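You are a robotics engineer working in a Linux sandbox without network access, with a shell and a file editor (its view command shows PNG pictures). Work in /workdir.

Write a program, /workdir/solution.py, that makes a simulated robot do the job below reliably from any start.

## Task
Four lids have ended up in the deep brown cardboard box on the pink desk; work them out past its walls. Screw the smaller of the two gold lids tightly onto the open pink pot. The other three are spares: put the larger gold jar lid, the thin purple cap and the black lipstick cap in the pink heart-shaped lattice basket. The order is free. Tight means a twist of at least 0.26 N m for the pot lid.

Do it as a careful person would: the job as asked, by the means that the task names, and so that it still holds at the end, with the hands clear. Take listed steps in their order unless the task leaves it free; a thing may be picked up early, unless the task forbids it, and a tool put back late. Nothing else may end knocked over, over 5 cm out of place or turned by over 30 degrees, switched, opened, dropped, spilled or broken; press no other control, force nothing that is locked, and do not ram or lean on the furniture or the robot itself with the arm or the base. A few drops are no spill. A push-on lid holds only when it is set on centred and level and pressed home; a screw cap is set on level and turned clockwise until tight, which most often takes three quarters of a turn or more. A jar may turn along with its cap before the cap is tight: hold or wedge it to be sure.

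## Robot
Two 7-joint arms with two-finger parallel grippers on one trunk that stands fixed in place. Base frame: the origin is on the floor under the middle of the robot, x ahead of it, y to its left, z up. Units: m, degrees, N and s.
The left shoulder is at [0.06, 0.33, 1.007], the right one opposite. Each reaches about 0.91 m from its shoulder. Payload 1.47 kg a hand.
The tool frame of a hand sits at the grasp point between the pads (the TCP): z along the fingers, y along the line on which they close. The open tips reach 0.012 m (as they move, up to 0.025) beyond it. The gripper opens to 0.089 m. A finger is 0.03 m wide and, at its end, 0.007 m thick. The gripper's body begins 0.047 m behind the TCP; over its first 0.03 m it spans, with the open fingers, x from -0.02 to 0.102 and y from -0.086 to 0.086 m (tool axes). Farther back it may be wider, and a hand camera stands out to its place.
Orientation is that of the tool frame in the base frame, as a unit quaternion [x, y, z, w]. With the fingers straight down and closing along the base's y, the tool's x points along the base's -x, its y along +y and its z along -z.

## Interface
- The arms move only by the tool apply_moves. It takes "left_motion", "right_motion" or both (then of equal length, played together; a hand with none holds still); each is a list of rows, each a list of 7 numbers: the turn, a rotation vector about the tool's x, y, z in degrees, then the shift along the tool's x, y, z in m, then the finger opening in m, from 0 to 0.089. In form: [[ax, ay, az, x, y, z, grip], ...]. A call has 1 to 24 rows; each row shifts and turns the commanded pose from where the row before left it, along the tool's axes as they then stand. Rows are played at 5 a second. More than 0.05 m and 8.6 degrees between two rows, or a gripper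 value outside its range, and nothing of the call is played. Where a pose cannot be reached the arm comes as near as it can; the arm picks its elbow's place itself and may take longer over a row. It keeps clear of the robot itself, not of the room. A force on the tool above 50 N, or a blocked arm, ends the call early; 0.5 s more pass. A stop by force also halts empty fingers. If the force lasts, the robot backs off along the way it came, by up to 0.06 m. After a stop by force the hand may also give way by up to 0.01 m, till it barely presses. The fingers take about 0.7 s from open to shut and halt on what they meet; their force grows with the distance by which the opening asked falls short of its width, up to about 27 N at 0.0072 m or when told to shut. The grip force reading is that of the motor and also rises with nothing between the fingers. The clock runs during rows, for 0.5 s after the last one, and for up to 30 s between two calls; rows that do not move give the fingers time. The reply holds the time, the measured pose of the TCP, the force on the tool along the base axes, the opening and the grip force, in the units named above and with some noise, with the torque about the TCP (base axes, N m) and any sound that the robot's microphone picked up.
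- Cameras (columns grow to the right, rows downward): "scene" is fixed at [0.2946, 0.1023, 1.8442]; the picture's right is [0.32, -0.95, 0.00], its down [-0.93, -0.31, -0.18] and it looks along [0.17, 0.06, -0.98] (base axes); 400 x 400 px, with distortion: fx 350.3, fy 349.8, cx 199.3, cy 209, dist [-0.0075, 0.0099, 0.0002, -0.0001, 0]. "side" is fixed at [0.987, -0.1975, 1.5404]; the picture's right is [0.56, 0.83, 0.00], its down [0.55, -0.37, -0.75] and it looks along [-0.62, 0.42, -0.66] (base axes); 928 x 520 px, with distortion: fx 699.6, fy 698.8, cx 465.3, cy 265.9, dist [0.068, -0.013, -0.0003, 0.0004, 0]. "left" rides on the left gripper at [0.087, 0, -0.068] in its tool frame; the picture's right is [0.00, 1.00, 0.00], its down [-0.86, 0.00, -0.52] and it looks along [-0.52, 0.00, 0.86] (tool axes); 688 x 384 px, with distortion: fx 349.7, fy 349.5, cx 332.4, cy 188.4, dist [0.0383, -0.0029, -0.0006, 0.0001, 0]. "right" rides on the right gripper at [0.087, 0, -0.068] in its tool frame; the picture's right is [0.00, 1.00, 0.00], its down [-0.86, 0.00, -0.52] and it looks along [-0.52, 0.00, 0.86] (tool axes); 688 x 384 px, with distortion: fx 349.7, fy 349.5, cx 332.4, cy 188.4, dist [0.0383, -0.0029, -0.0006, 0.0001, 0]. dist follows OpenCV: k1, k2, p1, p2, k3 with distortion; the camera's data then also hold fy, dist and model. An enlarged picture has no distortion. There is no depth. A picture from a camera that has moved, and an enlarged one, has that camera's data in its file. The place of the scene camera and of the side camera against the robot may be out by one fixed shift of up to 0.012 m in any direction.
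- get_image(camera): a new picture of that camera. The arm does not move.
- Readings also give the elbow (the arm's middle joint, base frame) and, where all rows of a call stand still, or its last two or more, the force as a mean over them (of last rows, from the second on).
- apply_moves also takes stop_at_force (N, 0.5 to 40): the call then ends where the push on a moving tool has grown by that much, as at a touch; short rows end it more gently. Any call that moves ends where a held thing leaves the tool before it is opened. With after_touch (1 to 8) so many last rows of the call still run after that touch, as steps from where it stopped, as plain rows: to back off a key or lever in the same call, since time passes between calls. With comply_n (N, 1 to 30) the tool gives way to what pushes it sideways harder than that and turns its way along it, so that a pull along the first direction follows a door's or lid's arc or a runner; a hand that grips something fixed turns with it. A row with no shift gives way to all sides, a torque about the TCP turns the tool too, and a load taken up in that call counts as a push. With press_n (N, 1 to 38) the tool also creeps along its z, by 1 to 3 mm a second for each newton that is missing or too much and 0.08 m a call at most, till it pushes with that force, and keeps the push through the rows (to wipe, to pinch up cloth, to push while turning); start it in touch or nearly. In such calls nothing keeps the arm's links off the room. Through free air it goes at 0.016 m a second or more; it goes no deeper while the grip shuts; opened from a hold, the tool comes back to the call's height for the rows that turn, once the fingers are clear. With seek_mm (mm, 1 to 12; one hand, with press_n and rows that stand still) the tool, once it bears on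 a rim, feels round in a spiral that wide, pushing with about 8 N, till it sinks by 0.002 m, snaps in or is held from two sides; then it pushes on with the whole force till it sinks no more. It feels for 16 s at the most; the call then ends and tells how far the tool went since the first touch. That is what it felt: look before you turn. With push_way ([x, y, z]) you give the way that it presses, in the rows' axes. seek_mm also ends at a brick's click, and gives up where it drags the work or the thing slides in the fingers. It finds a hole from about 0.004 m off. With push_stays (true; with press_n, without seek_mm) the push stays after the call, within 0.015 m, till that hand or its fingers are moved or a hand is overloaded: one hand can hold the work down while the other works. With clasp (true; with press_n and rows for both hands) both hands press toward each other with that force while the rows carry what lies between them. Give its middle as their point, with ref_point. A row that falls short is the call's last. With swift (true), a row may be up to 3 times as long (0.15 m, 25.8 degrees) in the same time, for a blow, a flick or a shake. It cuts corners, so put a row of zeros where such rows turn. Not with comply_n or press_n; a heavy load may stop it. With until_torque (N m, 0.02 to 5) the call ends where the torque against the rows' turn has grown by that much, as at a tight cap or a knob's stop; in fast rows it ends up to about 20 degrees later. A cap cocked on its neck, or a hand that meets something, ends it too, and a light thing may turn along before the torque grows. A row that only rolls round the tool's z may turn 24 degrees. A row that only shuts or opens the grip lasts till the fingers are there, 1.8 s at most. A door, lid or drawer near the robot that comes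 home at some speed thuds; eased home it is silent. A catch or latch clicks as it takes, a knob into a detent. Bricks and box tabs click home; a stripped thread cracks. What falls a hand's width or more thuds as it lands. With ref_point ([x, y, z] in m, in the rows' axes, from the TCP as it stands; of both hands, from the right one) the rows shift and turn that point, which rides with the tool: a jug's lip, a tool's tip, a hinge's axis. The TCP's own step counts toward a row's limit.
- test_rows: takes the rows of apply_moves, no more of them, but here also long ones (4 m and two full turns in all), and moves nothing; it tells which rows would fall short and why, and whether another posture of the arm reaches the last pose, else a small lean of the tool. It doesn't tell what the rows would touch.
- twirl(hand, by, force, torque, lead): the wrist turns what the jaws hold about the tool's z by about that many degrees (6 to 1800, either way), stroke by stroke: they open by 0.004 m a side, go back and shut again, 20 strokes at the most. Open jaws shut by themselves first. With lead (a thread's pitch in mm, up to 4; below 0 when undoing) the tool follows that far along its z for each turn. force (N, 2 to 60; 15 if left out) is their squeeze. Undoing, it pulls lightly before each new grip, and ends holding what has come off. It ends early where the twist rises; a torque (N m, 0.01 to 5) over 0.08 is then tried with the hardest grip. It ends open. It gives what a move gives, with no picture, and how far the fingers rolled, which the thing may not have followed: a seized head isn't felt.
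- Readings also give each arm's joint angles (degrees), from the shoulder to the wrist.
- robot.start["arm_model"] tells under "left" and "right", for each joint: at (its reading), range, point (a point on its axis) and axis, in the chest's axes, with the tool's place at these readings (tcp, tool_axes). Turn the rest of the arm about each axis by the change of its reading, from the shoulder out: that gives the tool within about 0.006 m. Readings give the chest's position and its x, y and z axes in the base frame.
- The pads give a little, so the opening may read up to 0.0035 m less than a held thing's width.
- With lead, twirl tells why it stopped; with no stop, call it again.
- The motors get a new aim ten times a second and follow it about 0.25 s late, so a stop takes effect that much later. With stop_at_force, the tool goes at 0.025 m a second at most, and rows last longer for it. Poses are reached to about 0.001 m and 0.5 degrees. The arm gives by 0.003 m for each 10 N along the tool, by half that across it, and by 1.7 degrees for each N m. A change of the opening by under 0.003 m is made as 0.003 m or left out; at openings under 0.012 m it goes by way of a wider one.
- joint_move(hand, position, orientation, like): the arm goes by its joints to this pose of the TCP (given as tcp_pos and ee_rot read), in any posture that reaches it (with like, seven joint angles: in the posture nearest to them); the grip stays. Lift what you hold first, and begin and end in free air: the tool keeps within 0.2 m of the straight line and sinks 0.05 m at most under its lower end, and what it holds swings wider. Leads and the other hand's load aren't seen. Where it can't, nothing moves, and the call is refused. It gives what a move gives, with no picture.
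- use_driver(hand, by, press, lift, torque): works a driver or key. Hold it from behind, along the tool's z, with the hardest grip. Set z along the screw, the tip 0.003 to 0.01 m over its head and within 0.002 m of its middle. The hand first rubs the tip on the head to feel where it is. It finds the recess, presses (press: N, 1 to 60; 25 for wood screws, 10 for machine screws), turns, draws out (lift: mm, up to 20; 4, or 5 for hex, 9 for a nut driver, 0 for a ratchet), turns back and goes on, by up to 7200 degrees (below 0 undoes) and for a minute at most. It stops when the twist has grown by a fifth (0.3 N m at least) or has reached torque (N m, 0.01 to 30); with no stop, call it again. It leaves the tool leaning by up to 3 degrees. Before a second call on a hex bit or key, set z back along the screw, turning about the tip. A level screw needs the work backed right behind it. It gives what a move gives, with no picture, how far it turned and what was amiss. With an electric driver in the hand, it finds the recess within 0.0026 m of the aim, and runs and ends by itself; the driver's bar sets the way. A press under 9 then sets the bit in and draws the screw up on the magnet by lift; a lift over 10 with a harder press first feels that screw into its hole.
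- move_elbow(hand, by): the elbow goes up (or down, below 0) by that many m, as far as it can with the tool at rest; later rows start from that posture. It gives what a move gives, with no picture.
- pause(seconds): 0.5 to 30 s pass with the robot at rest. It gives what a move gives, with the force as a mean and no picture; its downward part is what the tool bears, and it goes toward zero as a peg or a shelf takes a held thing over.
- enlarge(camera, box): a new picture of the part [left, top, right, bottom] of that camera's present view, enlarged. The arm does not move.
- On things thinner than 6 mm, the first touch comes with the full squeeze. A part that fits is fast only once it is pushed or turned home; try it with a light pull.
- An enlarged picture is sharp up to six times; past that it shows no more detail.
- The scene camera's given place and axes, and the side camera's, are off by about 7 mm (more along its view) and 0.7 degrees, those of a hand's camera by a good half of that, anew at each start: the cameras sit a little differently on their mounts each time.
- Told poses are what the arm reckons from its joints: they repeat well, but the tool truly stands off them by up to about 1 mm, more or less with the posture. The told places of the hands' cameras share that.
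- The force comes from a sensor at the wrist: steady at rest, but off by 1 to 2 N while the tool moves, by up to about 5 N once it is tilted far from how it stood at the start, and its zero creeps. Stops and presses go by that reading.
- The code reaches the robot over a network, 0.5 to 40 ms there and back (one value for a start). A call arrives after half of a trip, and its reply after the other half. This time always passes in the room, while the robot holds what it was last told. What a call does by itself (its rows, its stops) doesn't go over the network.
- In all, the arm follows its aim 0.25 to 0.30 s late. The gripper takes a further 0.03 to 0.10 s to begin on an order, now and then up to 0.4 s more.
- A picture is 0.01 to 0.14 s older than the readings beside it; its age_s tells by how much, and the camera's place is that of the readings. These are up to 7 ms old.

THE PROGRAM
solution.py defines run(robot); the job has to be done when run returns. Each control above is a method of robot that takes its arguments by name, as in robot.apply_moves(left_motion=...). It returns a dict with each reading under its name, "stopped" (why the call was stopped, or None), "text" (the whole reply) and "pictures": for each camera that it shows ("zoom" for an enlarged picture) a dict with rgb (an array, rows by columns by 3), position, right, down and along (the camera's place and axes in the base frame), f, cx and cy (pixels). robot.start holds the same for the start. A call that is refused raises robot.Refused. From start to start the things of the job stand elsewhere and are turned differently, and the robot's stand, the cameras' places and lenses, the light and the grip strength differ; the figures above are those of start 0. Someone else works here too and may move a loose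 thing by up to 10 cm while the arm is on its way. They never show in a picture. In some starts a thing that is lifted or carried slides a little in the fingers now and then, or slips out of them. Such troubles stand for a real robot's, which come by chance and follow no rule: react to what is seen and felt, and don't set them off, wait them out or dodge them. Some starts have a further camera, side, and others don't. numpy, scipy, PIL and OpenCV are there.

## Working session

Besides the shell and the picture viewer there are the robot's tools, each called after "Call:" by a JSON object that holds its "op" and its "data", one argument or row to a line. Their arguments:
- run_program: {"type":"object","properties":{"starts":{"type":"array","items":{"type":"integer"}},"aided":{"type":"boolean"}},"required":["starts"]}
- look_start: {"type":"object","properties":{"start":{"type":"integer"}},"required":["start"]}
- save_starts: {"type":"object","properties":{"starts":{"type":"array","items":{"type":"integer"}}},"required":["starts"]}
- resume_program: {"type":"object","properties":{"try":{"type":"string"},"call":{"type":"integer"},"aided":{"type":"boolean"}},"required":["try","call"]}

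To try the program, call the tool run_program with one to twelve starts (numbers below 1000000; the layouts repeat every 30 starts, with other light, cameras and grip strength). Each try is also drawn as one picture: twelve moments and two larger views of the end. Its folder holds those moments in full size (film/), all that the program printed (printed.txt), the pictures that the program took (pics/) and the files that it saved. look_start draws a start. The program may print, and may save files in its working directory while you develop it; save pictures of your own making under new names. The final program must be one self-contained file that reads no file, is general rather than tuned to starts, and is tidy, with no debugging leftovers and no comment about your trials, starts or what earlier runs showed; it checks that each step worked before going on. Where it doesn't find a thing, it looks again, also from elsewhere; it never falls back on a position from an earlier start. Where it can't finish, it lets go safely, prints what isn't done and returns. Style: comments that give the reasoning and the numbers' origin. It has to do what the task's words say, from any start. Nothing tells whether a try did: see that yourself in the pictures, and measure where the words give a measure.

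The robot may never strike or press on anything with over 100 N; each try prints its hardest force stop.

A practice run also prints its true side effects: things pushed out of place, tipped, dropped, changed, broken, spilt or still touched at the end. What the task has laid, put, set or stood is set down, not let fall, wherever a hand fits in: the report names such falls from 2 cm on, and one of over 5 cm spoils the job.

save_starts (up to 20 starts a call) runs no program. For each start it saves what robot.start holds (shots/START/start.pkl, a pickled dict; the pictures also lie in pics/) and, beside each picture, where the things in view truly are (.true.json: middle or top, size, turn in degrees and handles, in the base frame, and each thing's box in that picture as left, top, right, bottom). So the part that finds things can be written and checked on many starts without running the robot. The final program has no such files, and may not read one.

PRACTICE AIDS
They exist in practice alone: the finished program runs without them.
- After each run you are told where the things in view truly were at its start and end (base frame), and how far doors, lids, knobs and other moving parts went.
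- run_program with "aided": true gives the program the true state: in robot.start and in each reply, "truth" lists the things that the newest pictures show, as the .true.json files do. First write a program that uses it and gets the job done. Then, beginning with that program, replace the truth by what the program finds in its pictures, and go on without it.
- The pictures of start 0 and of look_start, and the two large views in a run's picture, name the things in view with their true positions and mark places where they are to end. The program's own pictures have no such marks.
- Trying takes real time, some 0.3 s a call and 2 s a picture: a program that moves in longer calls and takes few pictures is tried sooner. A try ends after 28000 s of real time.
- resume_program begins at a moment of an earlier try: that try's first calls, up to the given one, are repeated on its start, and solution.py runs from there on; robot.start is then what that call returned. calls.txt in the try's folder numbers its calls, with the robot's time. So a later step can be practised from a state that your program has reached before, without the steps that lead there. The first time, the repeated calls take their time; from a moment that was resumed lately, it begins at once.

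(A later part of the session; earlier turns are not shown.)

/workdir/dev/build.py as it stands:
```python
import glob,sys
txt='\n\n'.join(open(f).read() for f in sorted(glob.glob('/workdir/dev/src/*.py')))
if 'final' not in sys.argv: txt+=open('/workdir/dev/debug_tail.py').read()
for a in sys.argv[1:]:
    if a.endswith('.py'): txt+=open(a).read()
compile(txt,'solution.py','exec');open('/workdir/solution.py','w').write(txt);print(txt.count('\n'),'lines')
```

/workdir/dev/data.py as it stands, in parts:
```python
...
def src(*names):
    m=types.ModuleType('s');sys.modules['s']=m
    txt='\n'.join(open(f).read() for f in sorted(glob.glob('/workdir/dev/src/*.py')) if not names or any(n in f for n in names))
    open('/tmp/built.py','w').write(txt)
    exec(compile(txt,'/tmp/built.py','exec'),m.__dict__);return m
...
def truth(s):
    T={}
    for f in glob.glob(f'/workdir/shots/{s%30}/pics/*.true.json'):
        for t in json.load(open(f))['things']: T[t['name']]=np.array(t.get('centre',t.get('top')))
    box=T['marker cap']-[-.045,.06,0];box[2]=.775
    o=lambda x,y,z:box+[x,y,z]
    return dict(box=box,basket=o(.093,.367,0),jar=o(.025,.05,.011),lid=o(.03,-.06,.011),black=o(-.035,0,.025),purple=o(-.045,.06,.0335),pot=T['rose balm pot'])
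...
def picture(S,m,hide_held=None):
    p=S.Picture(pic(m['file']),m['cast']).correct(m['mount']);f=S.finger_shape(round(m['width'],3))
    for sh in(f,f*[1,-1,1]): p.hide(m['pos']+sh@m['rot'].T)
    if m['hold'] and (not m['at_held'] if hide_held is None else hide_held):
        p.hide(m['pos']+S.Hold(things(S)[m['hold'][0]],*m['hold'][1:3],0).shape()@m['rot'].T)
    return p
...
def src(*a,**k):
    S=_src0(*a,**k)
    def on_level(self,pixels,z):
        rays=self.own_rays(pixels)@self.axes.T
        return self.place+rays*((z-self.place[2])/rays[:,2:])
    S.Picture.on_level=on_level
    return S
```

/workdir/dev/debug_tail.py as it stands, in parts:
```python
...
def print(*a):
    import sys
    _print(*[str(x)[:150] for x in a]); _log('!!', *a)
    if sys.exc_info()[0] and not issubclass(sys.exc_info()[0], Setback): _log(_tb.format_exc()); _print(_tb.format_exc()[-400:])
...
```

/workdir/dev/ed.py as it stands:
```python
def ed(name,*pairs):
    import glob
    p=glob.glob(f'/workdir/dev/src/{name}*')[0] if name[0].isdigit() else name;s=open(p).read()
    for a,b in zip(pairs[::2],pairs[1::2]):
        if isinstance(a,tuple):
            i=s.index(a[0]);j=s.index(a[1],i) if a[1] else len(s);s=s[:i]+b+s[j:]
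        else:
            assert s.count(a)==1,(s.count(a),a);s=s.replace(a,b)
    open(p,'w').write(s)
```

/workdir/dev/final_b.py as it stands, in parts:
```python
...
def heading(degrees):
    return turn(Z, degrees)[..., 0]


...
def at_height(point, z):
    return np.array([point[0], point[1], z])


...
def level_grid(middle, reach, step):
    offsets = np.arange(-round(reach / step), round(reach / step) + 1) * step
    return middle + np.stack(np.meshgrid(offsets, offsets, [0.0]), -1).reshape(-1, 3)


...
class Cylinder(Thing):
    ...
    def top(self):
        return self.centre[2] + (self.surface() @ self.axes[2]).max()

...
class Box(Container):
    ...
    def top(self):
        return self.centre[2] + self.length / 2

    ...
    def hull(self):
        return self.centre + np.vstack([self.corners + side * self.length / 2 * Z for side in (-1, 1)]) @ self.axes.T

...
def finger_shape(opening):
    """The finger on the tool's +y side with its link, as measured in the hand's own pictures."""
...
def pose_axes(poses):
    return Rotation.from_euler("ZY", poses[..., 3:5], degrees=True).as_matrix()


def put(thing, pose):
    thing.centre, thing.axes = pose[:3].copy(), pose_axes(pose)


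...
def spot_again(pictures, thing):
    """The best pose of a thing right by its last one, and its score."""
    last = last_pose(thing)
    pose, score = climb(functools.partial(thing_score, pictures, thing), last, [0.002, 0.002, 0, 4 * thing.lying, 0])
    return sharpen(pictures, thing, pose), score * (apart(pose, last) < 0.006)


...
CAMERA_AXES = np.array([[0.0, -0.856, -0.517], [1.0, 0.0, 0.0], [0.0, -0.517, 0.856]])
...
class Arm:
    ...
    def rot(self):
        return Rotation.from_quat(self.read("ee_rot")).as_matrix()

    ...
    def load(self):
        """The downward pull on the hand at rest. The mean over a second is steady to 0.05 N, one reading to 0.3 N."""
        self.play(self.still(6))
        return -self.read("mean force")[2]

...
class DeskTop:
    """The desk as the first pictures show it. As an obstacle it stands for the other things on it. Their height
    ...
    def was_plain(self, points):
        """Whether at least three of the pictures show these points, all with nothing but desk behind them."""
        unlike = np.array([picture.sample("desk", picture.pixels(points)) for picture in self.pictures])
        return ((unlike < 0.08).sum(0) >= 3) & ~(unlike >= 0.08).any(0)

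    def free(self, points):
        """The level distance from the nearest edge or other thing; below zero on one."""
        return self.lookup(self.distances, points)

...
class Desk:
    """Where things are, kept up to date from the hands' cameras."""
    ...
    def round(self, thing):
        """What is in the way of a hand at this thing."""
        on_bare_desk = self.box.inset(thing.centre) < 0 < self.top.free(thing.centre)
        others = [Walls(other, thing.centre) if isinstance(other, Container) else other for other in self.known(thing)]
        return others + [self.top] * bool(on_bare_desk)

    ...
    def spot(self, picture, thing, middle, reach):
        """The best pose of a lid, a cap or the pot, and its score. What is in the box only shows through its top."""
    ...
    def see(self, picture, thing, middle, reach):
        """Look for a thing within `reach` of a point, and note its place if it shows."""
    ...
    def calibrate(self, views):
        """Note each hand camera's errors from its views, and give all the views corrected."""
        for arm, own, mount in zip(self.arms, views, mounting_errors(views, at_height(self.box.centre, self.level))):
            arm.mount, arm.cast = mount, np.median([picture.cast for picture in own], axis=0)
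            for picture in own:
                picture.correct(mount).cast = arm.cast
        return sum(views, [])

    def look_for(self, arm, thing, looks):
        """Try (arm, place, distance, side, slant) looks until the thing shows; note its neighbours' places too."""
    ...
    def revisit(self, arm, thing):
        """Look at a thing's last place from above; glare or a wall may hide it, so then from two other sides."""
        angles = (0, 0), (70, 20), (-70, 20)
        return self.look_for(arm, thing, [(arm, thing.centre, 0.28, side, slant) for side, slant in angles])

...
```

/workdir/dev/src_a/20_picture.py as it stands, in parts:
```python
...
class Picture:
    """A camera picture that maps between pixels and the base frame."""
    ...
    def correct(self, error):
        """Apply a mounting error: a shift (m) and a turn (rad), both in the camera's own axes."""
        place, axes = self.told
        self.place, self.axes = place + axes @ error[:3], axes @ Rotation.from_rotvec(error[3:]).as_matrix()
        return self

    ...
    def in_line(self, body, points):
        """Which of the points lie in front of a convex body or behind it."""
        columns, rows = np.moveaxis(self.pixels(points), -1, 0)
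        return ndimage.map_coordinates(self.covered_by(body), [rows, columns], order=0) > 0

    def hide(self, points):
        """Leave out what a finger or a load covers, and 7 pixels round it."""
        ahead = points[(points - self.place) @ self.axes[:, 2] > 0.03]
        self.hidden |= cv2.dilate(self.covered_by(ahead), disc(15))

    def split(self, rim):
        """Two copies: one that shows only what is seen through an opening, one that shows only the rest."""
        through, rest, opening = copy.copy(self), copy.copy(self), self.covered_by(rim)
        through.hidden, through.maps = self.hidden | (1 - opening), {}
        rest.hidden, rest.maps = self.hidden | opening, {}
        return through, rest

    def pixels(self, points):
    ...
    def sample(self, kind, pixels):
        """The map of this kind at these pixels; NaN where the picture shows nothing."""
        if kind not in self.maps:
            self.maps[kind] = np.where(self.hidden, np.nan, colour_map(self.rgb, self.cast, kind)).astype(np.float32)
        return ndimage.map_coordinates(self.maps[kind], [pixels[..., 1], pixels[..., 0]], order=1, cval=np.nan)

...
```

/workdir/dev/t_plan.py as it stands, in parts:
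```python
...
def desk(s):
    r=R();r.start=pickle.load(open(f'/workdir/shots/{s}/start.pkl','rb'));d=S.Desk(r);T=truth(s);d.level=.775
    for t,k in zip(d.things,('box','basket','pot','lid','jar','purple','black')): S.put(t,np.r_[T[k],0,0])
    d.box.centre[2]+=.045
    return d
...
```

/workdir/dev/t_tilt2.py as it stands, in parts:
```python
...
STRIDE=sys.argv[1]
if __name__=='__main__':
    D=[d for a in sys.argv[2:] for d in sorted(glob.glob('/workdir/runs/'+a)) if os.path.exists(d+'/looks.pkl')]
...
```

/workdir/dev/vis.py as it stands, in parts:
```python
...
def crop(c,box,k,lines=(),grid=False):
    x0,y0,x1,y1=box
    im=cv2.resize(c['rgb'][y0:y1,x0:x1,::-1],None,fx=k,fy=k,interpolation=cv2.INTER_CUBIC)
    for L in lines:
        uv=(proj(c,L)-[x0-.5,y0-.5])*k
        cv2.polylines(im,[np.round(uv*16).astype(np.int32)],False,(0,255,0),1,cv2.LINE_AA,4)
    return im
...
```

View /workdir/runs/050_start190/film.png

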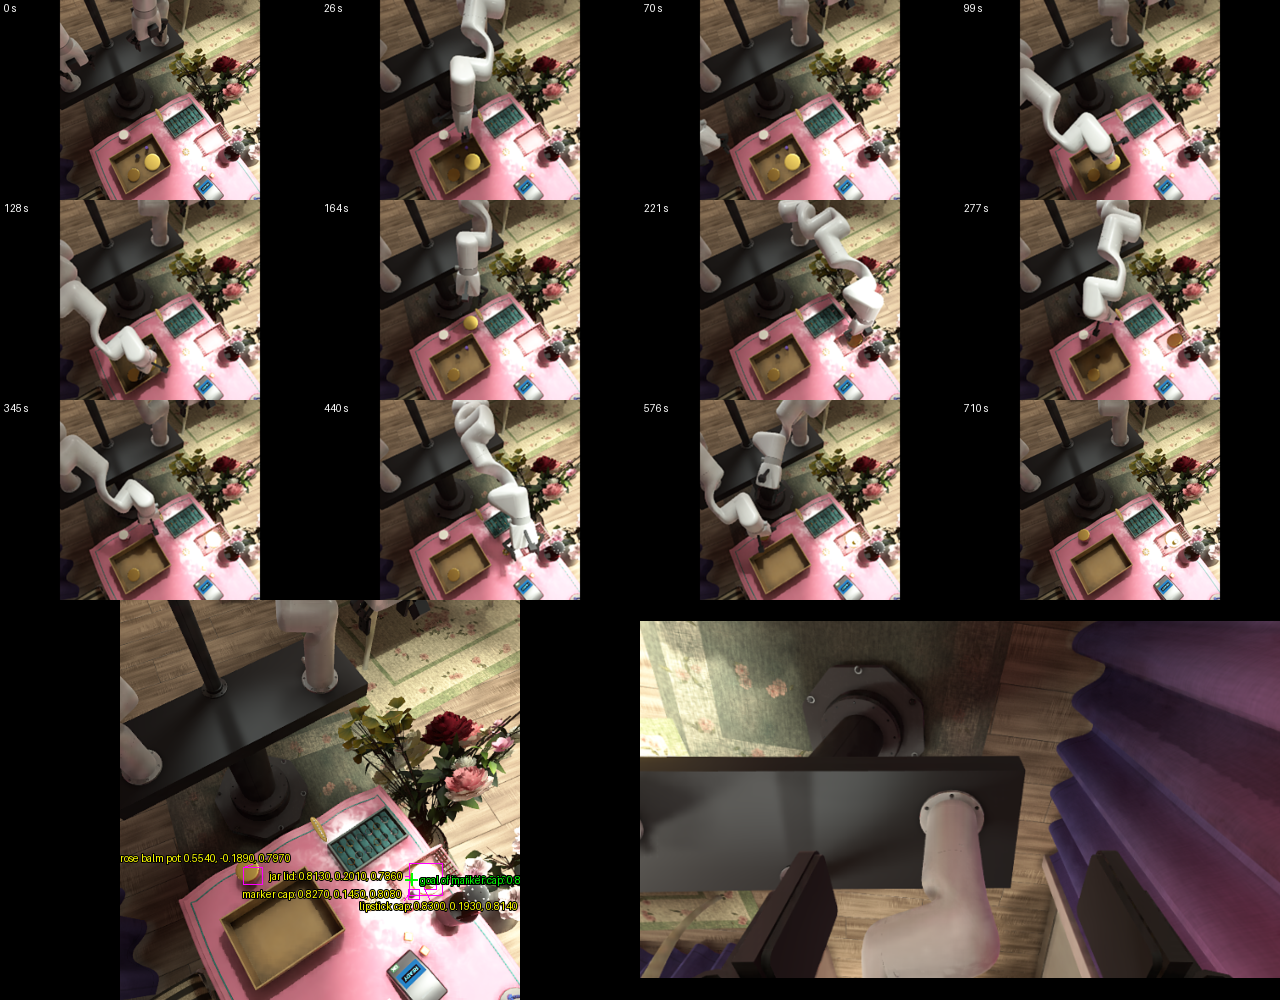

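```bash
cd /workdir; python3 - <<'E'
from PIL import Image, ImageDraw
import json,numpy as np
ns=['253_left','265_left','268_left','271_left']
o=Image.new('RGB',(1376,768))
for k,n in enumerate(ns):
    im=Image.open(f'runs/050_start190/pics/{n}.png').convert('RGB'); c=json.load(open(f'runs/050_start190/pics/{n}.json'))
    d=np.array([.83,.193,.814])-c['position']; z=d@c['along']; u,v=c['cx']+c['f']*(d@c['right'])/z, c['cy']+c['f']*(d@c['down'])/z
    dr=ImageDraw.Draw(im); dr.ellipse([u-30,v-30,u+30,v+30],outline='lime'); dr.text((5,5),n,fill='yellow')
    print(n,c['position'],c['along'])
    o.paste(im,((k%2)*688,(k//2)*384))
o.save('dev/m.png')
E
cat dev/src/25_find.py | head -230
```

```text
253_left [0.6823, 0.2167, 1.0431] [0.7382, -0.1482, -0.6581]
265_left [0.8313, 0.192, 1.099] [0.0019, 0.0019, -1.0]
268_left [0.8546, 0.0622, 1.0942] [0.325, -0.1067, -0.9397]
271_left [0.8514, 0.0713, 1.094] [0.322, -0.1068, -0.9407]
# ---------------------------------------------------------------------------- finding things
# A pose is a row of five numbers: x, y, z of the middle, then the yaw and the tilt of the axis in degrees.

SEEN = 0.5          # true outlines score 0.55 to 0.95, chance ones up to 0.45
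SURE = 0.6          # chance ones of black or gold score up to 0.55 among the other things on the desk
CLEAR = 0.7         # no wrong pose of the right thing scores this much from above
TILT_SEEN = 0.85    # a lid that is free to tilt fits more gold patches; from above its true outline scores over 0.9
BASKET_SEEN = 0.3   # its true edges score 0.35 to 0.6, chance ones up to 0.27
STILL_THERE = 0.6   # this share of those scores is enough at the very place where a thing was before


def pose_axes(poses):
    return Rotation.from_euler("ZY", poses[..., 3:5], degrees=True).as_matrix()


def put(thing, pose):
    thing.centre, thing.axes = pose[:3].copy(), pose_axes(pose)


def last_pose(thing):
    x, y, z = thing.axes.T
    return np.r_[thing.centre, bearing(y) - 90, np.degrees(np.arctan2(-x[2], z[2]))]


def outline_score(pictures, solid, poses, width, sharp=False, end_only=False):
    """For each pose, how much more the solid's colour shows just inside its outline than just outside:
    the mean round the outline and over the pictures, from -1 to 1. `width` is how far it looks, in m."""
    axes = pose_axes(poses)
    corners = solid.corners
    following = np.roll(corners, -1, axis=0)
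    outward = unit(np.cross(following - corners, Z))
    shares = (np.arange(48 // len(corners)) + 0.5)[:, None, None, None] / (48 // len(corners))
    total = 0.0
    for picture in pictures:
        eye = np.einsum("nj,njk->nk", picture.place - poses[:, :3], axes)
        # A side that faces the camera adds its far edge to the outline, any other side its near edge.
        facing = eye @ outward.T > (corners * outward).sum(1)
        way = np.where(eye[:, 2:] > 0, 1.0, -1.0)
        levels = np.repeat(np.where(facing & (not end_only), -way, way) * solid.length / 2, 2, axis=1)
        ring = np.stack([corners, following], 1).reshape(-1, 3) + levels[..., None] * Z
        start = picture.pixels(poses[:, None, :3] + np.einsum("njk,nmk->nmj", axes, ring))
        run = np.roll(start, -1, axis=1) - start
        length = np.linalg.norm(run, axis=-1)
        out = run[..., ::-1] * [-1, 1] * (way / np.maximum(length, 1e-9))[..., None]
        spots = start + shares * run
        wide = out * max(1.5, picture.size_of(max(width, 0.0025), poses[:, :3].mean(0)))
        contrast = np.tanh(picture.change(solid.colour, spots, wide) / 0.35)
        if sharp:
            contrast = contrast + np.sqrt(np.abs(picture.change("green", spots, out)) / 40 + 0.05)
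        shown = np.maximum((np.isfinite(contrast).mean(0) * length).sum(1), 0.7 * length.sum(1) + 1e-9)
        total += (np.nan_to_num(contrast).mean(0) * length).sum(1) / shown
    return total / len(pictures)


def climb(score, pose, steps, finest=0.0002):
    """Improve a pose by trying its neighbours, in ever smaller steps. Gives the pose and its score."""
    steps = np.array(steps, float)
    around = np.array(list(itertools.product(*[(0, -1, 1) if step else (0,) for step in steps])))
    while True:
        for _ in range(8):
            scores = score(pose + around * steps, steps[:3].max())
            pose = pose + around[scores.argmax()] * steps
            if scores.argmax() == 0:
                break
        if steps[:3].max() <= finest:
            return pose, scores.max()
        steps /= 2


def search(score, poses, steps, finest=0.0002, tries=3):
    """Score all the poses, and refine the best few that lie well apart."""
    if not len(poses):
        return []
    scores = np.concatenate([score(poses[k:k + 1000], max(steps[:3])) for k in range(0, len(poses), 1000)])
    found = []
    while len(found) < tries and np.isfinite(scores.max()):
        pose = poses[scores.argmax()]
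        found.append(climb(score, pose, steps, finest))
        scores[np.linalg.norm(poses[:, :3] - pose[:3], axis=1) < 3 * max(steps[:3])] = -np.inf
    return found


def coloured(pictures, kind, points, limit):
    """Which of the points show this colour in at least half of the pictures that show them at all."""
    unlike = np.array([picture.sample(kind, picture.pixels(points)) for picture in pictures])
    return (unlike < limit).sum(0) >= np.maximum(np.isfinite(unlike).sum(0) / 2, 1)


def turned(points, yaws, tilt=0.0):
    return np.vstack([np.c_[points, np.tile([yaw, tilt], (len(points), 1))] for yaw in yaws])


def thing_score(pictures, thing, poses, width, sharp=False):
    """A glossy side mirrors the floor, so the top's outline counts too; the pot is told by its balm alone."""
    lying = poses[0, 4] > 60
    ends = [True] if thing.colour == "white" else [False] if thing.colour == "purple" or lying else [False, True]
    score = np.mean([outline_score(pictures, thing, poses, width, sharp, end_only) for end_only in ends], axis=0)
    if thing.colour != "black" or sharp:
        return score
    # A shadow can be as dark as the black cap, but it keeps the hue of what it falls on.
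    shares = np.linspace(-0.3, 0.3, 5) if lying else np.array([0.5])
    spine = poses[:, None, :3] + shares[:, None] * thing.length * pose_axes(poses)[:, None, :, 2]
    hues = np.array([picture.sample("hueless", picture.pixels(spine)) for picture in pictures])
    return score * np.nan_to_num(np.clip((0.5 - hues) / 0.2, 0, 1)).mean((0, 2))


def best_of(found):
    return max(found, key=lambda hit: hit[1], default=(None, 0.0))


def spot_cylinder(pictures, thing, places):
    """The best pose of a thing that stands or lies on one of these places, and its score."""
    score = functools.partial(thing_score, pictures, thing)
    kind, limit = {"gold": ("gold", 0.6), "black": ("hueless", 0.5)}.get(thing.colour, (thing.colour, 0.25))
    standing = places[coloured(pictures, kind, places + thing.length * Z, limit)]
    pose, best = best_of(search(score, turned(standing + thing.length / 2 * Z, [0]), [0.003, 0.003, 0, 0, 0]))
    if thing.length > 3 * thing.radius:
        lying = places[coloured(pictures, kind, places + thing.radius * Z, limit)]
        rival = best_of(search(score, turned(lying + thing.radius * Z, range(0, 180, 15), 90), [0.003, 0.003, 0, 6, 0]))
        # One end of the lying black cap scores as well as all of it; when it does stand, that scores 0.2 more.
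        if rival[1] > max(best - 0.1 * (thing.colour == "black"), min(best, SEEN)):
            pose, best = rival
    return (None if pose is None else sharpen(pictures, thing, pose)), best


def spot_tilted(picture, lid, places, containers):
    """The best pose of a lid that stands on its edge on one of these places or leans on a wall, and its score."""
    upper_rim = lid.radius * heading(np.arange(120, 241, 20)) - lid.length / 2 * Z

    def resting(poses):
        tilt = np.radians(poses[..., 4])
        rise = lid.radius * np.abs(np.sin(tilt)) + lid.length / 2 * np.abs(np.cos(tilt))
        return poses + np.multiply.outer(rise, [0, 0, 1, 0, 0])

    def score(poses, width):
        poses = resting(poses)
        off_wall = room(poses[:, :3], pose_axes(poses), upper_rim, containers) * (np.abs(poses[:, 4] - 90) > 5)
        return outline_score([picture], lid, poses, width) - 25 * np.maximum(off_wall - 0.003, 0)

    poses = np.vstack([turned(places, range(0, 360, 20), tilt) for tilt in (30, 50, 70, 90)])
    poses = poses[coloured([picture], "gold", resting(poses)[:, :3], 0.6)]
    pose, best = best_of(search(score, poses, [0.003, 0.003, 0, 8, 8], 0.0005))
    return (None if pose is None else resting(pose)), best


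def spot_again(pictures, thing):
    """The best pose of a thing right by its last one, and its score."""
    last = last_pose(thing)
    pose, score = climb(functools.partial(thing_score, pictures, thing), last, [0.002, 0.002, 0, 4 * thing.lying, 0])
    return sharpen(pictures, thing, pose), score * (apart(pose, last) < 0.006)


def sharpen(pictures, thing, pose):
    """Colour is blurred in these cameras, so the last millimetres go by the edges of brightness too."""
    near = turned(level_grid(pose[:3], 0.003, 0.001), [pose[3]], pose[4])
    score = functools.partial(thing_score, pictures, thing, sharp=True)
    return search(score, near, [0.0005, 0.0005, 0, 0, 0], tries=1)[0][0]


def spot_box(pictures, box, middles, steps, finest):
    """The best pose of the box with its centre near one of these points, and its score."""
    score = functools.partial(outline_score, pictures, box)
    return best_of(search(score, turned(middles, range(0, 180, 15)), steps, finest))


def refit_box(pictures, box, pose):
    """The best pose of the box near this one, its height included, and its score."""
    return climb(functools.partial(outline_score, pictures, box), pose, [0.008, 0.008, 0.008, 4, 0])


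def edge_score(picture, basket, poses, width):
    """For each pose, how much more the brightness changes across the basket's edges than along them.
    Its pink is the desk's, so it is told by its long clean edges among the short ones of the lattice.
    At least three quarters of them show that pink, which sets it apart from other open boxes."""
    points, ways = basket.edges()
    spots, ahead = (picture.pixels(poses[:, None, :3] + np.einsum("njk,mk->nmj", pose_axes(poses), p))
                    for p in (points, points + 0.001 * ways))
    along = unit(ahead - spots + 1e-9) * max(1.2, picture.size_of(width, poses[:, :3].mean(0)))
    change = [np.tanh(np.abs(picture.change("light", spots, way)) / 0.3) for way in (along[..., ::-1] * [-1, 1], along)]
    contrast = change[0] - change[1]
    shown = np.maximum(np.isfinite(contrast).sum(1), 0.7 * len(points))
    pink = (picture.sample("desk", spots) < 0.08).sum(1) / shown
    return np.nansum(contrast, axis=1) / shown * np.minimum(pink / 0.75, 1)


def likely_poses(picture, basket, middle, reach):
    """A rough edge score for every place within reach and every yaw; gives the best place for each yaw.
    In the picture redrawn as one level would look from straight above, to move the basket is only to shift."""
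    step, border = 0.002, 50
    plan = level_grid(middle, reach + border * step, step)
    plan = plan.reshape(round(len(plan) ** 0.5), -1, 3)
    points, ways = basket.edges()
    levels, slopes = (points[:, 2] / 0.004).round() * 0.004, {}
    for z in set(levels):
        light, unlike = (picture.sample(kind, picture.pixels(plan + z * Z)) for kind in ("light", "desk"))
        slopes[z] = np.nan_to_num(np.dstack(np.gradient(light)[::-1])) * (unlike < 0.08)[..., None]
    poses = []
    for yaw in range(0, 180, 4):
        axes, total = turn(Z, yaw), 0.0
        for z, slope in slopes.items():
            change = np.tanh(np.abs(slope @ axes[:2, :2].astype(np.float32)) / 0.15)
            contrast = change[..., 0] - change[..., 1]
            for point, way in zip(points[levels == z], ways[levels == z]):
                x, y, _ = (axes @ point / step).round().astype(int)
                total += contrast[border + y:y - border, border + x:x - border] * (-1 if way[0] else 1)
        poses.append(np.r_[plan[border:-border, border:-border].reshape(-1, 3)[total.argmax()], yaw, 0])
    return np.array(poses)


def spot_basket(picture, basket, middle, reach):
    """The best pose near `middle`, and its score. The inner edge of a rim can pass for the outer one, so the
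    best pose's neighbours are searched again, and a new pose has to be clearly better than the last one."""
    score, steps = functools.partial(edge_score, picture, basket), [0.002, 0.002, 0, 2, 0]
    pose, _ = best_of(search(score, likely_poses(picture, basket, middle, reach), steps, tries=5))
    fresh = best_of(search(score, turned(level_grid(pose[:3], 0.01, 0.002), pose[3] + np.array([-3, 0, 3])), steps))
    again = (None, -1.0) if basket.axes is None else climb(score, last_pose(basket), steps)
    return fresh if fresh[1] > again[1] + 0.04 else again
```

View /workdir/dev/m.png

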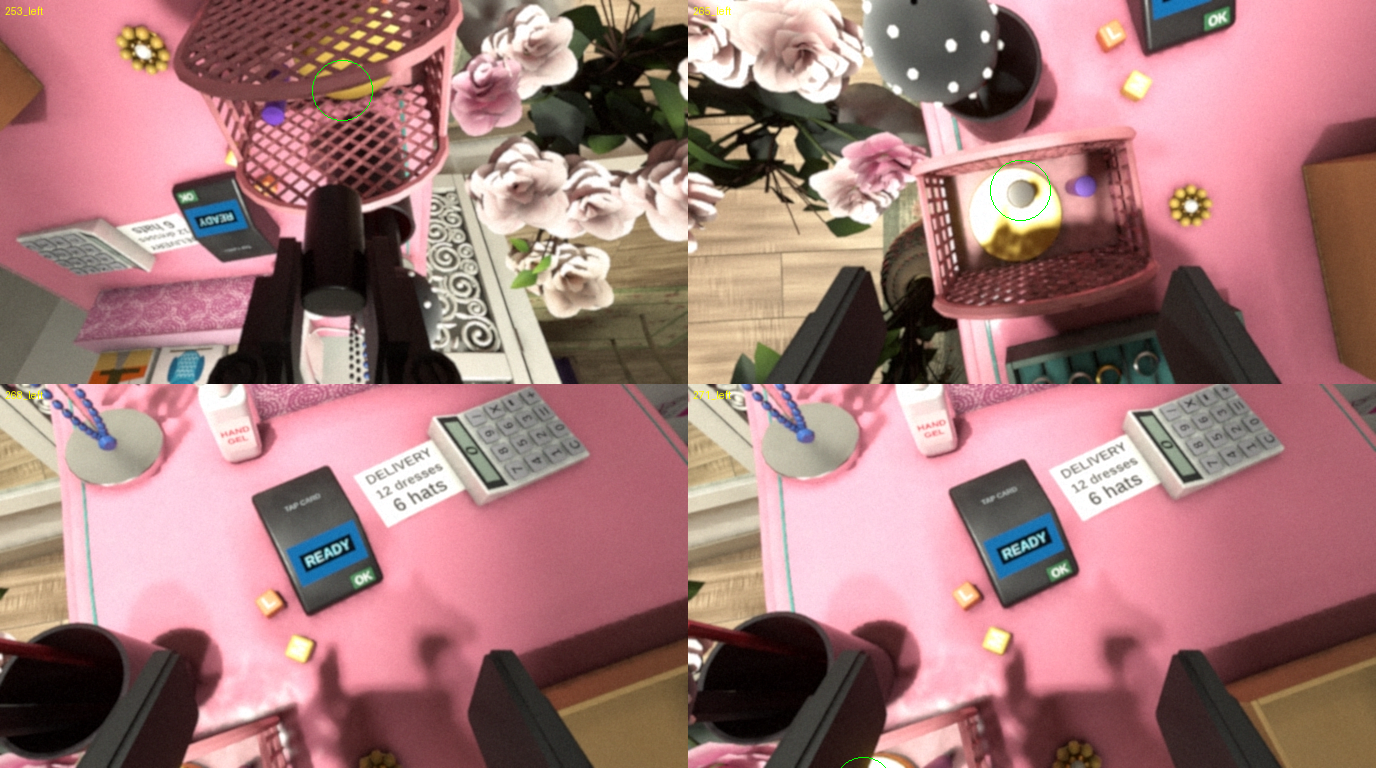

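```bash
cd /workdir; cat dev/data.py | head -40; sed -n 1,200p dev/src/20_picture.py | grep -n "def \|nan" ; cat > dev/t_term.py <<'E'
import sys,time,glob,json;sys.path.insert(0,'/workdir/dev')
from data import *
from PIL import Image
S=src();np.set_printoptions(precision=3,suppress=True,linewidth=200)
class R: pass
def pic(f,width=.0888,cast=None):
    c=json.load(open(f[:-4]+'.json'));c['rgb']=np.array(Image.open(f).convert('RGB'))
    p=S.Picture(c,cast)
    axes=np.array([c['right'],c['down'],c['along']]).T;rot=axes@S.CAMERA_AXES.T;pos=np.array(c['position'])-rot@S.CAMERA_PLACE
    fi=S.finger_shape(round(width,3))
    for sh in (fi,fi*[1,-1,1]): p.hide(pos+sh@rot.T)
    return p
def setup(run,s,first=14,last=61):
    r=R();r.start=pickle.load(open(f'/workdir/shots/{s}/start.pkl','rb'));d=S.Desk(r);T=truth(s);d.level=.775
    for t,k in zip(d.things,('box','basket','pot','lid','jar','purple','black')): S.put(t,np.r_[T[k],0,0])
    d.box.centre[2]+=.045
    fs=[f for f in sorted(glob.glob(f'/workdir/runs/{run}/pics/*.png')) if first<=int(f.split('/')[-1][:3])<=last]
    views=[[pic(f) for f in fs if h in f] for h in ('left','right')]
    views=d.calibrate(views);d.top=S.DeskTop(views,d.box)
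    return d
if __name__=='__main__':
    d=setup('050_start190',10);cap=d.caps[1];a=d.arms[0]
    print(d.box.centre,d.basket.centre,a.mount,a.cast)
    S.put(d.jar_lid,np.r_[.813,.201,.786,0,0]);S.put(d.caps[0],np.r_[.827,.145,.808,0,0]);S.put(cap,np.r_[.83,.193,.814,0,0])
    for n in ('265','268','271'):
        p=pic(f'/workdir/runs/050_start190/pics/{n}_left.png',cast=a.cast).correct(a.mount)
        if n=='268': cap.axes=None
        print(n,'again',S.spot_again([p],cap) if cap.axes is not None else None)
        pose,score=d.spot(p,cap,cap.centre,.3 if n!='268' else .04);print(pose,score)
        if pose is None: continue
        spine=pose[:3]+np.outer([-.3,0,.3],cap.length*S.pose_axes(pose)[:,2])
        ring=spine.mean(0)+(cap.length/2+.007)*S.heading(np.arange(0,360,15))
        print('ring',p.sample('desk',p.pixels(ring)),p.in_line(d.box.hull(),ring).mean(),'plain',d.top.was_plain(spine),'px',p.pixels(spine))
        print(np.array([q.sample('desk',q.pixels(spine)) for q in d.top.pictures]).T, 'free',d.top.free(spine))
        S.put(cap,pose)
E
OMP_NUM_THREADS=1 python3 dev/t_term.py
```

```text
import glob,json,cv2,numpy as np,pickle,os,sys,types
def src(*names):
    m=types.ModuleType('s');sys.modules['s']=m
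    txt='\n'.join(open(f).read() for f in sorted(glob.glob('/workdir/dev/src/*.py')) if not names or any(n in f for n in names))
    open('/tmp/built.py','w').write(txt)
    exec(compile(txt,'/tmp/built.py','exec'),m.__dict__);return m
def pic(f):
    c=json.load(open(f[:-4]+'.json'));c['rgb']=cv2.imread(f)[:,:,::-1].copy();return c
RUNS=sorted(glob.glob('/workdir/runs/01[45]_start*'),key=lambda d:int(d.split('start')[-1]))
def views(d,cam): return [pic(f) for f in sorted(glob.glob(f'{d}/pics/*_{cam}.png')) if not os.path.basename(f).startswith('000')]
def truth(s):
    T={}
    for f in glob.glob(f'/workdir/shots/{s%30}/pics/*.true.json'):
        for t in json.load(open(f))['things']: T[t['name']]=np.array(t.get('centre',t.get('top')))
    box=T['marker cap']-[-.045,.06,0];box[2]=.775
    o=lambda x,y,z:box+[x,y,z]
    return dict(box=box,basket=o(.093,.367,0),jar=o(.025,.05,.011),lid=o(.03,-.06,.011),black=o(-.035,0,.025),purple=o(-.045,.06,.0335),pot=T['rose balm pot'])
def plane(p,o,u,v,n,m,res):
    a,b=np.meshgrid((np.arange(n)-n/2)*res,(np.arange(m)-m/2)*res)
    uv=p.pixels(np.array(o)+a[...,None]*np.array(u)+b[...,None]*np.array(v)).astype(np.float32)
    im=cv2.remap(p.rgb[:,:,::-1].copy(),uv[...,0],uv[...,1],cv2.INTER_CUBIC)
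    k=int(round(.01/res))
    for i in range(n//2%k,n,k):
        for j in range(m//2%k,m,k): im[j-1:j+1,i-1:i+1]=(0,255,0)
    cv2.drawMarker(im,(n//2,m//2),(255,0,0),0,15)
    return im
def calibrated(S,d,cam):
    E=pickle.load(open('/workdir/dev/E.pkl','rb'));out=[]
    for v in views(d,cam):
        p=S.Picture(v);place,axes=p.told;rot=axes@S.CAMERA_AXES.T;pos=place-rot@S.CAMERA_PLACE
        p.correct(E[d,cam])
        for side in(1,-1): p.hide(pos+(S.finger_shape(.089)*[1,side,1])@rot.T)
        out.append(p)
    return out
def looks(S,d):
    """(meta, Picture) for each look of a run folder"""
    from pm import files
    F=files(d);out=[]
    with open(d+'/looks.pkl','rb') as f:
        while True:
9:    def __init__(self, data, cast=None):
21:    def correct(self, error):
27:    def covered_by(self, points):
32:    def in_line(self, body, points):
37:    def hide(self, points):
42:    def split(self, rim):
49:    def pixels(self, points):
59:    def own_rays(self, pixels):
64:    def size_of(self, length, point):
67:    def sample(self, kind, pixels):
70:            self.maps[kind] = np.where(self.hidden, np.nan, colour_map(self.rgb, self.cast, kind)).astype(np.float32)
71:        return ndimage.map_coordinates(self.maps[kind], [pixels[..., 1], pixels[..., 0]], order=1, cval=np.nan)
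73:    def change(self, kind, pixels, step):
78:def disc(size):
82:def log_colours(rgb, blur=0.8, offset=6.0):
89:def colour_cast(rgb):
96:def colour_map(rgb, cast, kind):
128:def shared_features(pictures, middle):
139:        view = np.nan_to_num(view).clip(0, 255).astype(np.uint8)
157:def mounting_errors(views, middle):
167:    def misses(unknowns):
[ 0.72 -0.18  0.82] [0.813 0.187 0.775] [-0.    -0.     0.001  0.002  0.004 -0.   ] [ 0.014 -0.005]
265 again (array([0.829, 0.192, 0.814, 0.   , 0.   ]), np.float64(0.0))
[ 0.946  0.034  0.786 98.25  90.   ] 0.7608296877724905
ring [  nan 1.71  1.237 0.272 0.071 0.    0.    0.    0.    0.    0.    0.    0.    0.    0.    0.    0.    0.    0.704 0.668 0.318 1.528 1.849   nan] 0.0 plain [ True  True  True] px [[499.353  26.378]
 [485.532  31.105]
 [471.767  35.802]]
[[  nan   nan 0.012 0.022   nan 0.015   nan   nan   nan   nan   nan   nan   nan   nan]
 [  nan   nan 0.013 0.013   nan 0.007   nan   nan   nan   nan   nan   nan   nan   nan]
 [  nan   nan 0.013 0.013   nan 0.01    nan   nan   nan   nan   nan   nan   nan   nan]] free [0.008 0.017 0.029]
268 again None
[ 0.945  0.034  0.786 96.75  90.   ] 0.6659420343371367
ring [1.63  1.664 1.713 1.778 0.479 0.286 0.033 0.004 0.    0.    0.    0.    0.    0.    0.    0.    0.    0.006 0.113 0.397 0.369 1.365 1.948 1.801] 0.0 plain [ True  True  True] px [[342.019 202.071]
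 [329.651 207.604]
 [317.137 213.203]]
[[  nan   nan 0.01  0.024   nan 0.017   nan   nan   nan   nan   nan   nan   nan   nan]
 [  nan   nan 0.011 0.014   nan 0.007   nan   nan   nan   nan   nan   nan   nan   nan]
 [  nan   nan 0.012 0.013   nan 0.009   nan   nan   nan   nan   nan   nan   nan   nan]] free [0.009 0.018 0.029]
271 again (array([   0.945,    0.034,    0.786, -262.75 ,   90.   ]), np.float64(0.6553452228209657))
[   0.945    0.034    0.786 -262.75    90.   ] 0.6553452228209657
ring [1.689 1.646 1.752 1.615 0.394 0.236 0.004 0.    0.    0.    0.    0.    0.    0.    0.    0.    0.    0.01  0.127 0.549 0.361 1.37  1.922 1.709] 0.0 plain [ True  True  True] px [[349.624 194.871]
 [337.421 200.425]
 [325.075 206.045]]
[[  nan   nan 0.01  0.024   nan 0.016   nan   nan   nan   nan   nan   nan   nan   nan]
 [  nan   nan 0.011 0.014   nan 0.007   nan   nan   nan   nan   nan   nan   nan   nan]
 [  nan   nan 0.012 0.013   nan 0.008   nan   nan   nan   nan   nan   nan   nan   nan]] free [0.009 0.018 0.029]
```

```bash
cd /workdir; sed -n 78,126p dev/src/20_picture.py; cat > /tmp/t2.py <<'E'
import sys;sys.path.insert(0,'/workdir/dev')
from t_term import *
from PIL import ImageDraw
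d=setup('050_start190',10)
o=Image.new('RGB',(1376,768))
for k,i in enumerate((2,3,5)):
    q=d.top.pictures[i];im=Image.fromarray(np.asarray(q.rgb).astype('uint8'));u,v=q.pixels(np.array([.945,.034,.786]));ImageDraw.Draw(im).ellipse([u-8,v-8,u+8,v+8],outline='lime')
    o.paste(im,((k%2)*688,(k//2)*384))
a=Image.open('/workdir/runs/050_start190/film/00_0s.png').crop((150,0,490,384));b=Image.open(sorted(glob.glob('/workdir/runs/050_start190/film/*'))[-1]).crop((150,0,490,384))
o.paste(a,(688,384));o.paste(b,(1030,384))
o.save('/workdir/dev/m.png')
E
OMP_NUM_THREADS=1 python3 /tmp/t2.py
```

```text
def disc(size):
    return cv2.getStructuringElement(cv2.MORPH_ELLIPSE, (size, size))


def log_colours(rgb, blur=0.8, offset=6.0):
    """The logarithms of red/green, of blue/green and of green. The two ratios hardly change in a shadow;
    the blur and the offset keep the grain of dark pixels down."""
    red, green, blue = np.moveaxis(np.log(cv2.GaussianBlur(rgb.astype(np.float32), (0, 0), blur) + offset), -1, 0)
    return red - green, blue - green, green


def colour_cast(rgb):
    """What the light and the camera add to the two ratios, judged by the desk's pink."""
    reddish, bluish, _ = log_colours(rgb)
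    desk = (reddish > 0.3) & (reddish + bluish > 0.3) & (rgb[..., 0] > 70) & (rgb.max(-1) < 240)
    return np.median([reddish[desk], bluish[desk]], axis=1) - DESK_PINK if desk.mean() > 0.02 else np.zeros(2)


def colour_map(rgb, cast, kind):
    """How unlike the named colour each pixel is; the numbers are each paint's ratios in neutral light."""
    dark = kind in ("black", "hueless")
    reddish, bluish, green = log_colours(rgb, 1.2, 1.5) if dark else log_colours(rgb)
    reddish, bluish = reddish - cast[0], bluish - cast[1]
    if dark:
        veil = 0.4 * np.clip((np.log(16) - green) / 0.5, 0, 1)  # stray light from the desk reddens the darkest pixels
        hue = np.hypot(reddish - np.clip(reddish, 0.05, 0.35 + veil), bluish - 0.03)
        shade = cv2.morphologyEx(green, cv2.MORPH_OPEN, disc(9))  # without the narrow highlight along a glossy cap
        if kind == "black":
            return np.minimum(hue, 0.6) + np.maximum(shade - np.log(10), 0) / 2
        return cv2.dilate(hue + np.maximum(shade - np.log(70), 0) / 2, disc(5))  # without the seams between two colours
    if kind == "gold":  # card is nearly as yellow, but darker; a highlight washes the yellow out, but outshines card
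        yellow = np.clip(-bluish, 0, 1)
        shine = 0.45 * np.maximum(green - np.log(20), 0) * yellow + 1.2 * np.clip(green - np.log(170), 0, 2 * yellow)
        glare = np.clip((cv2.GaussianBlur(rgb, (0, 0), 0.8).min(-1) - 235.0) / 15, 0, 1)
        return bluish + 1.0 - shine - 0.5 * glare
    if kind == "brown":
        return np.hypot(reddish - 0.22, np.maximum(bluish + 0.4, 0))
    if kind == "purple":  # both ratios grow on its shaded side
        return np.hypot(np.maximum(np.abs(reddish - 0.45 * bluish) - 0.1, 0), np.minimum(bluish - 0.5, 0))
    if kind == "white":
        return np.hypot(np.hypot(reddish - 0.03, bluish + 0.08), 0.5 * np.minimum(green - np.log(130), 0))
    if kind == "desk":  # glare fades its pink toward white; no shadow on it is as dark as its image in black gloss
        least = 0.35 * np.clip((np.log(200) - green) / 0.5, 0, 1)
        off_hue = np.hypot(np.minimum(reddish - least, 0), np.maximum(np.abs(bluish - reddish / 5) - 0.08, 0))
        return off_hue + np.maximum(np.log(30) - green, 0)
    if kind == "pink":
        return np.hypot(np.minimum(reddish - 0.3, 0), np.minimum(bluish + 0.08, 0))
    return np.exp(green) if kind == "green" else green
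```

View /workdir/dev/m.png

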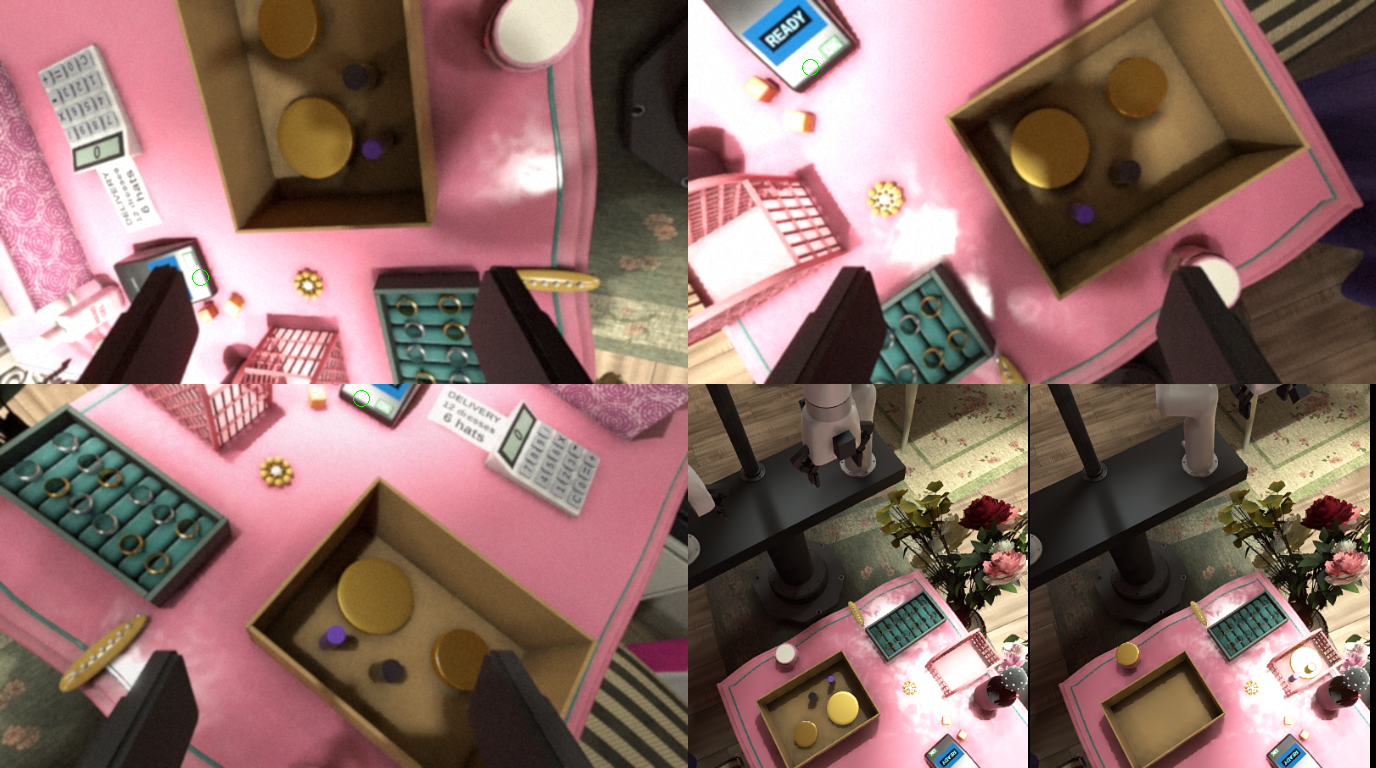

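```bash
cd /workdir; cp -r dev/src dev/src_b; python3 - <<'E'
import sys; sys.path.insert(0,'dev')
from ed import ed
ed('50',
('''    def was_plain(self, points):''','''    def free(self, points):'''),
'''    def was_plain(self, points):
        """Whether at least three of the pictures show these points, all with nothing but desk behind them.
        Glare whitens other glossy things as it does the desk, so one of them has to show real pink."""
        desk, pink = (np.array([picture.sample(kind, picture.pixels(points)) for picture in self.pictures])
                      for kind in ("desk", "pink"))
        return ((desk < 0.08).sum(0) >= 3) & ~(desk >= 0.08).any(0) & (pink < 0.1).any(0)

''',
'''    def look_for(self, arm, thing, looks):''','''    def look_for(self, arm, thing, looks, reach=0.3):''',
'''            if not self.see(picture, thing, place, 0.3):''','''            if not self.see(picture, thing, place, reach):''',
'''    def revisit(self, arm, thing):''','''    def revisit(self, arm, thing, reach=0.3):''',
'''for side, slant in angles])''','''for side, slant in angles], reach)''')
ed('60','''        # Let go between the walls, it can only be in the basket, even if the lattice hides it.
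        if desk.revisit(arm, thing) and''','''        # Let go between the walls, it is in the basket even if lattice or glare hide it, unless it shows beside it.
        if desk.revisit(arm, thing, 0.1) and''')
E
OMP_NUM_THREADS=1 python3 dev/t_term.py; cat > /tmp/t3.py <<'E'
import sys;sys.path.insert(0,'/workdir/dev')
from t_term import *
for run,s in (('050_start190',10),('050_start105',15),('050_start108',18),('050_start112',22)):
    names=sorted(int(f.split('/')[-1][:3]) for f in glob.glob(f'/workdir/runs/{run}/pics/*.png') if '000' not in f.split('/')[-1])
    d=setup(run,s,names[1],names[14])
    pts=S.level_grid(S.at_height(d.box.centre,.786),.35,.005)
    u=np.array([q.sample('desk',q.pixels(pts)) for q in d.top.pictures]);old=((u<.08).sum(0)>=3)&~(u>=.08).any(0)
    print(run,old.sum(),d.top.was_plain(pts).sum())
E
OMP_NUM_THREADS=1 python3 /tmp/t3.py; grep -n "def level_grid" -A8 dev/src/10*
```

```text
[ 0.72 -0.18  0.82] [0.813 0.187 0.775] [-0.    -0.     0.001  0.002  0.004 -0.   ] [ 0.014 -0.005]
265 again (array([0.829, 0.192, 0.814, 0.   , 0.   ]), np.float64(0.0))
[0.829 0.192 0.814 0.    0.   ] 0.0
ring [0.018 0.042 0.106 0.053 0.011 0.014 0.015 0.014 0.014 0.486 0.586 0.168 0.332 0.383 0.054 0.015 0.015 0.244 0.093 0.    0.    0.    0.027 0.025] 0.0 plain [False False False] px [[332.956 192.672]
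 [333.014 192.812]
 [333.078 192.966]]
[[  nan   nan   nan 0.013   nan   nan 0.      nan   nan   nan   nan   nan   nan   nan]
 [  nan   nan   nan 0.014   nan   nan 0.      nan   nan   nan   nan   nan   nan   nan]
 [  nan   nan   nan 0.007   nan   nan 0.      nan   nan   nan   nan   nan   nan   nan]] free [0.06 0.06 0.06]
268 again None
None 0.0
271 again None
None 0.0
050_start190 6917 6088
050_start105 6524 6318
050_start108 6530 6398
050_start112 6891 6322
66:def level_grid(middle, reach, step):
67-    offsets = np.arange(-round(reach / step), round(reach / step) + 1) * step
68-    return middle + np.stack(np.meshgrid(offsets, offsets, [0.0]), -1).reshape(-1, 3)
```

```bash
cd /workdir; python3 dev/build.py final; cp solution.py dev/final_c.py; diff dev/final_b.py solution.py; awk 'length>120' solution.py; grep -n -i "open(\|truth\|start[0-9]\|debug" solution.py
```

```text
1929 lines
1225,1227c1225,1229
<         """Whether at least three of the pictures show these points, all with nothing but desk behind them."""
<         unlike = np.array([picture.sample("desk", picture.pixels(points)) for picture in self.pictures])
<         return ((unlike < 0.08).sum(0) >= 3) & ~(unlike >= 0.08).any(0)
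---
>         """Whether at least three of the pictures show these points, all with nothing but desk behind them.
>         Glare whitens other glossy things as it does the desk, so one of them has to show real pink."""
>         desk, pink = (np.array([picture.sample(kind, picture.pixels(points)) for picture in self.pictures])
>                       for kind in ("desk", "pink"))
>         return ((desk < 0.08).sum(0) >= 3) & ~(desk >= 0.08).any(0) & (pink < 0.1).any(0)
1454c1456
<     def look_for(self, arm, thing, looks):
---
>     def look_for(self, arm, thing, looks, reach=0.3):
1462c1464
<             if not self.see(picture, thing, place, 0.3):
---
>             if not self.see(picture, thing, place, reach):
1475c1477
<     def revisit(self, arm, thing):
---
>     def revisit(self, arm, thing, reach=0.3):
1478c1480
<         return self.look_for(arm, thing, [(arm, thing.centre, 0.28, side, slant) for side, slant in angles])
---
>         return self.look_for(arm, thing, [(arm, thing.centre, 0.28, side, slant) for side, slant in angles], reach)
1683,1684c1685,1686
<         # Let go between the walls, it can only be in the basket, even if the lattice hides it.
<         if desk.revisit(arm, thing) and not desk.in_basket(thing.centre):
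---
>         # Let go between the walls, it is in the basket even if lattice or glare hide it, unless it shows beside it.
>         if desk.revisit(arm, thing, 0.1) and not desk.in_basket(thing.centre):
```

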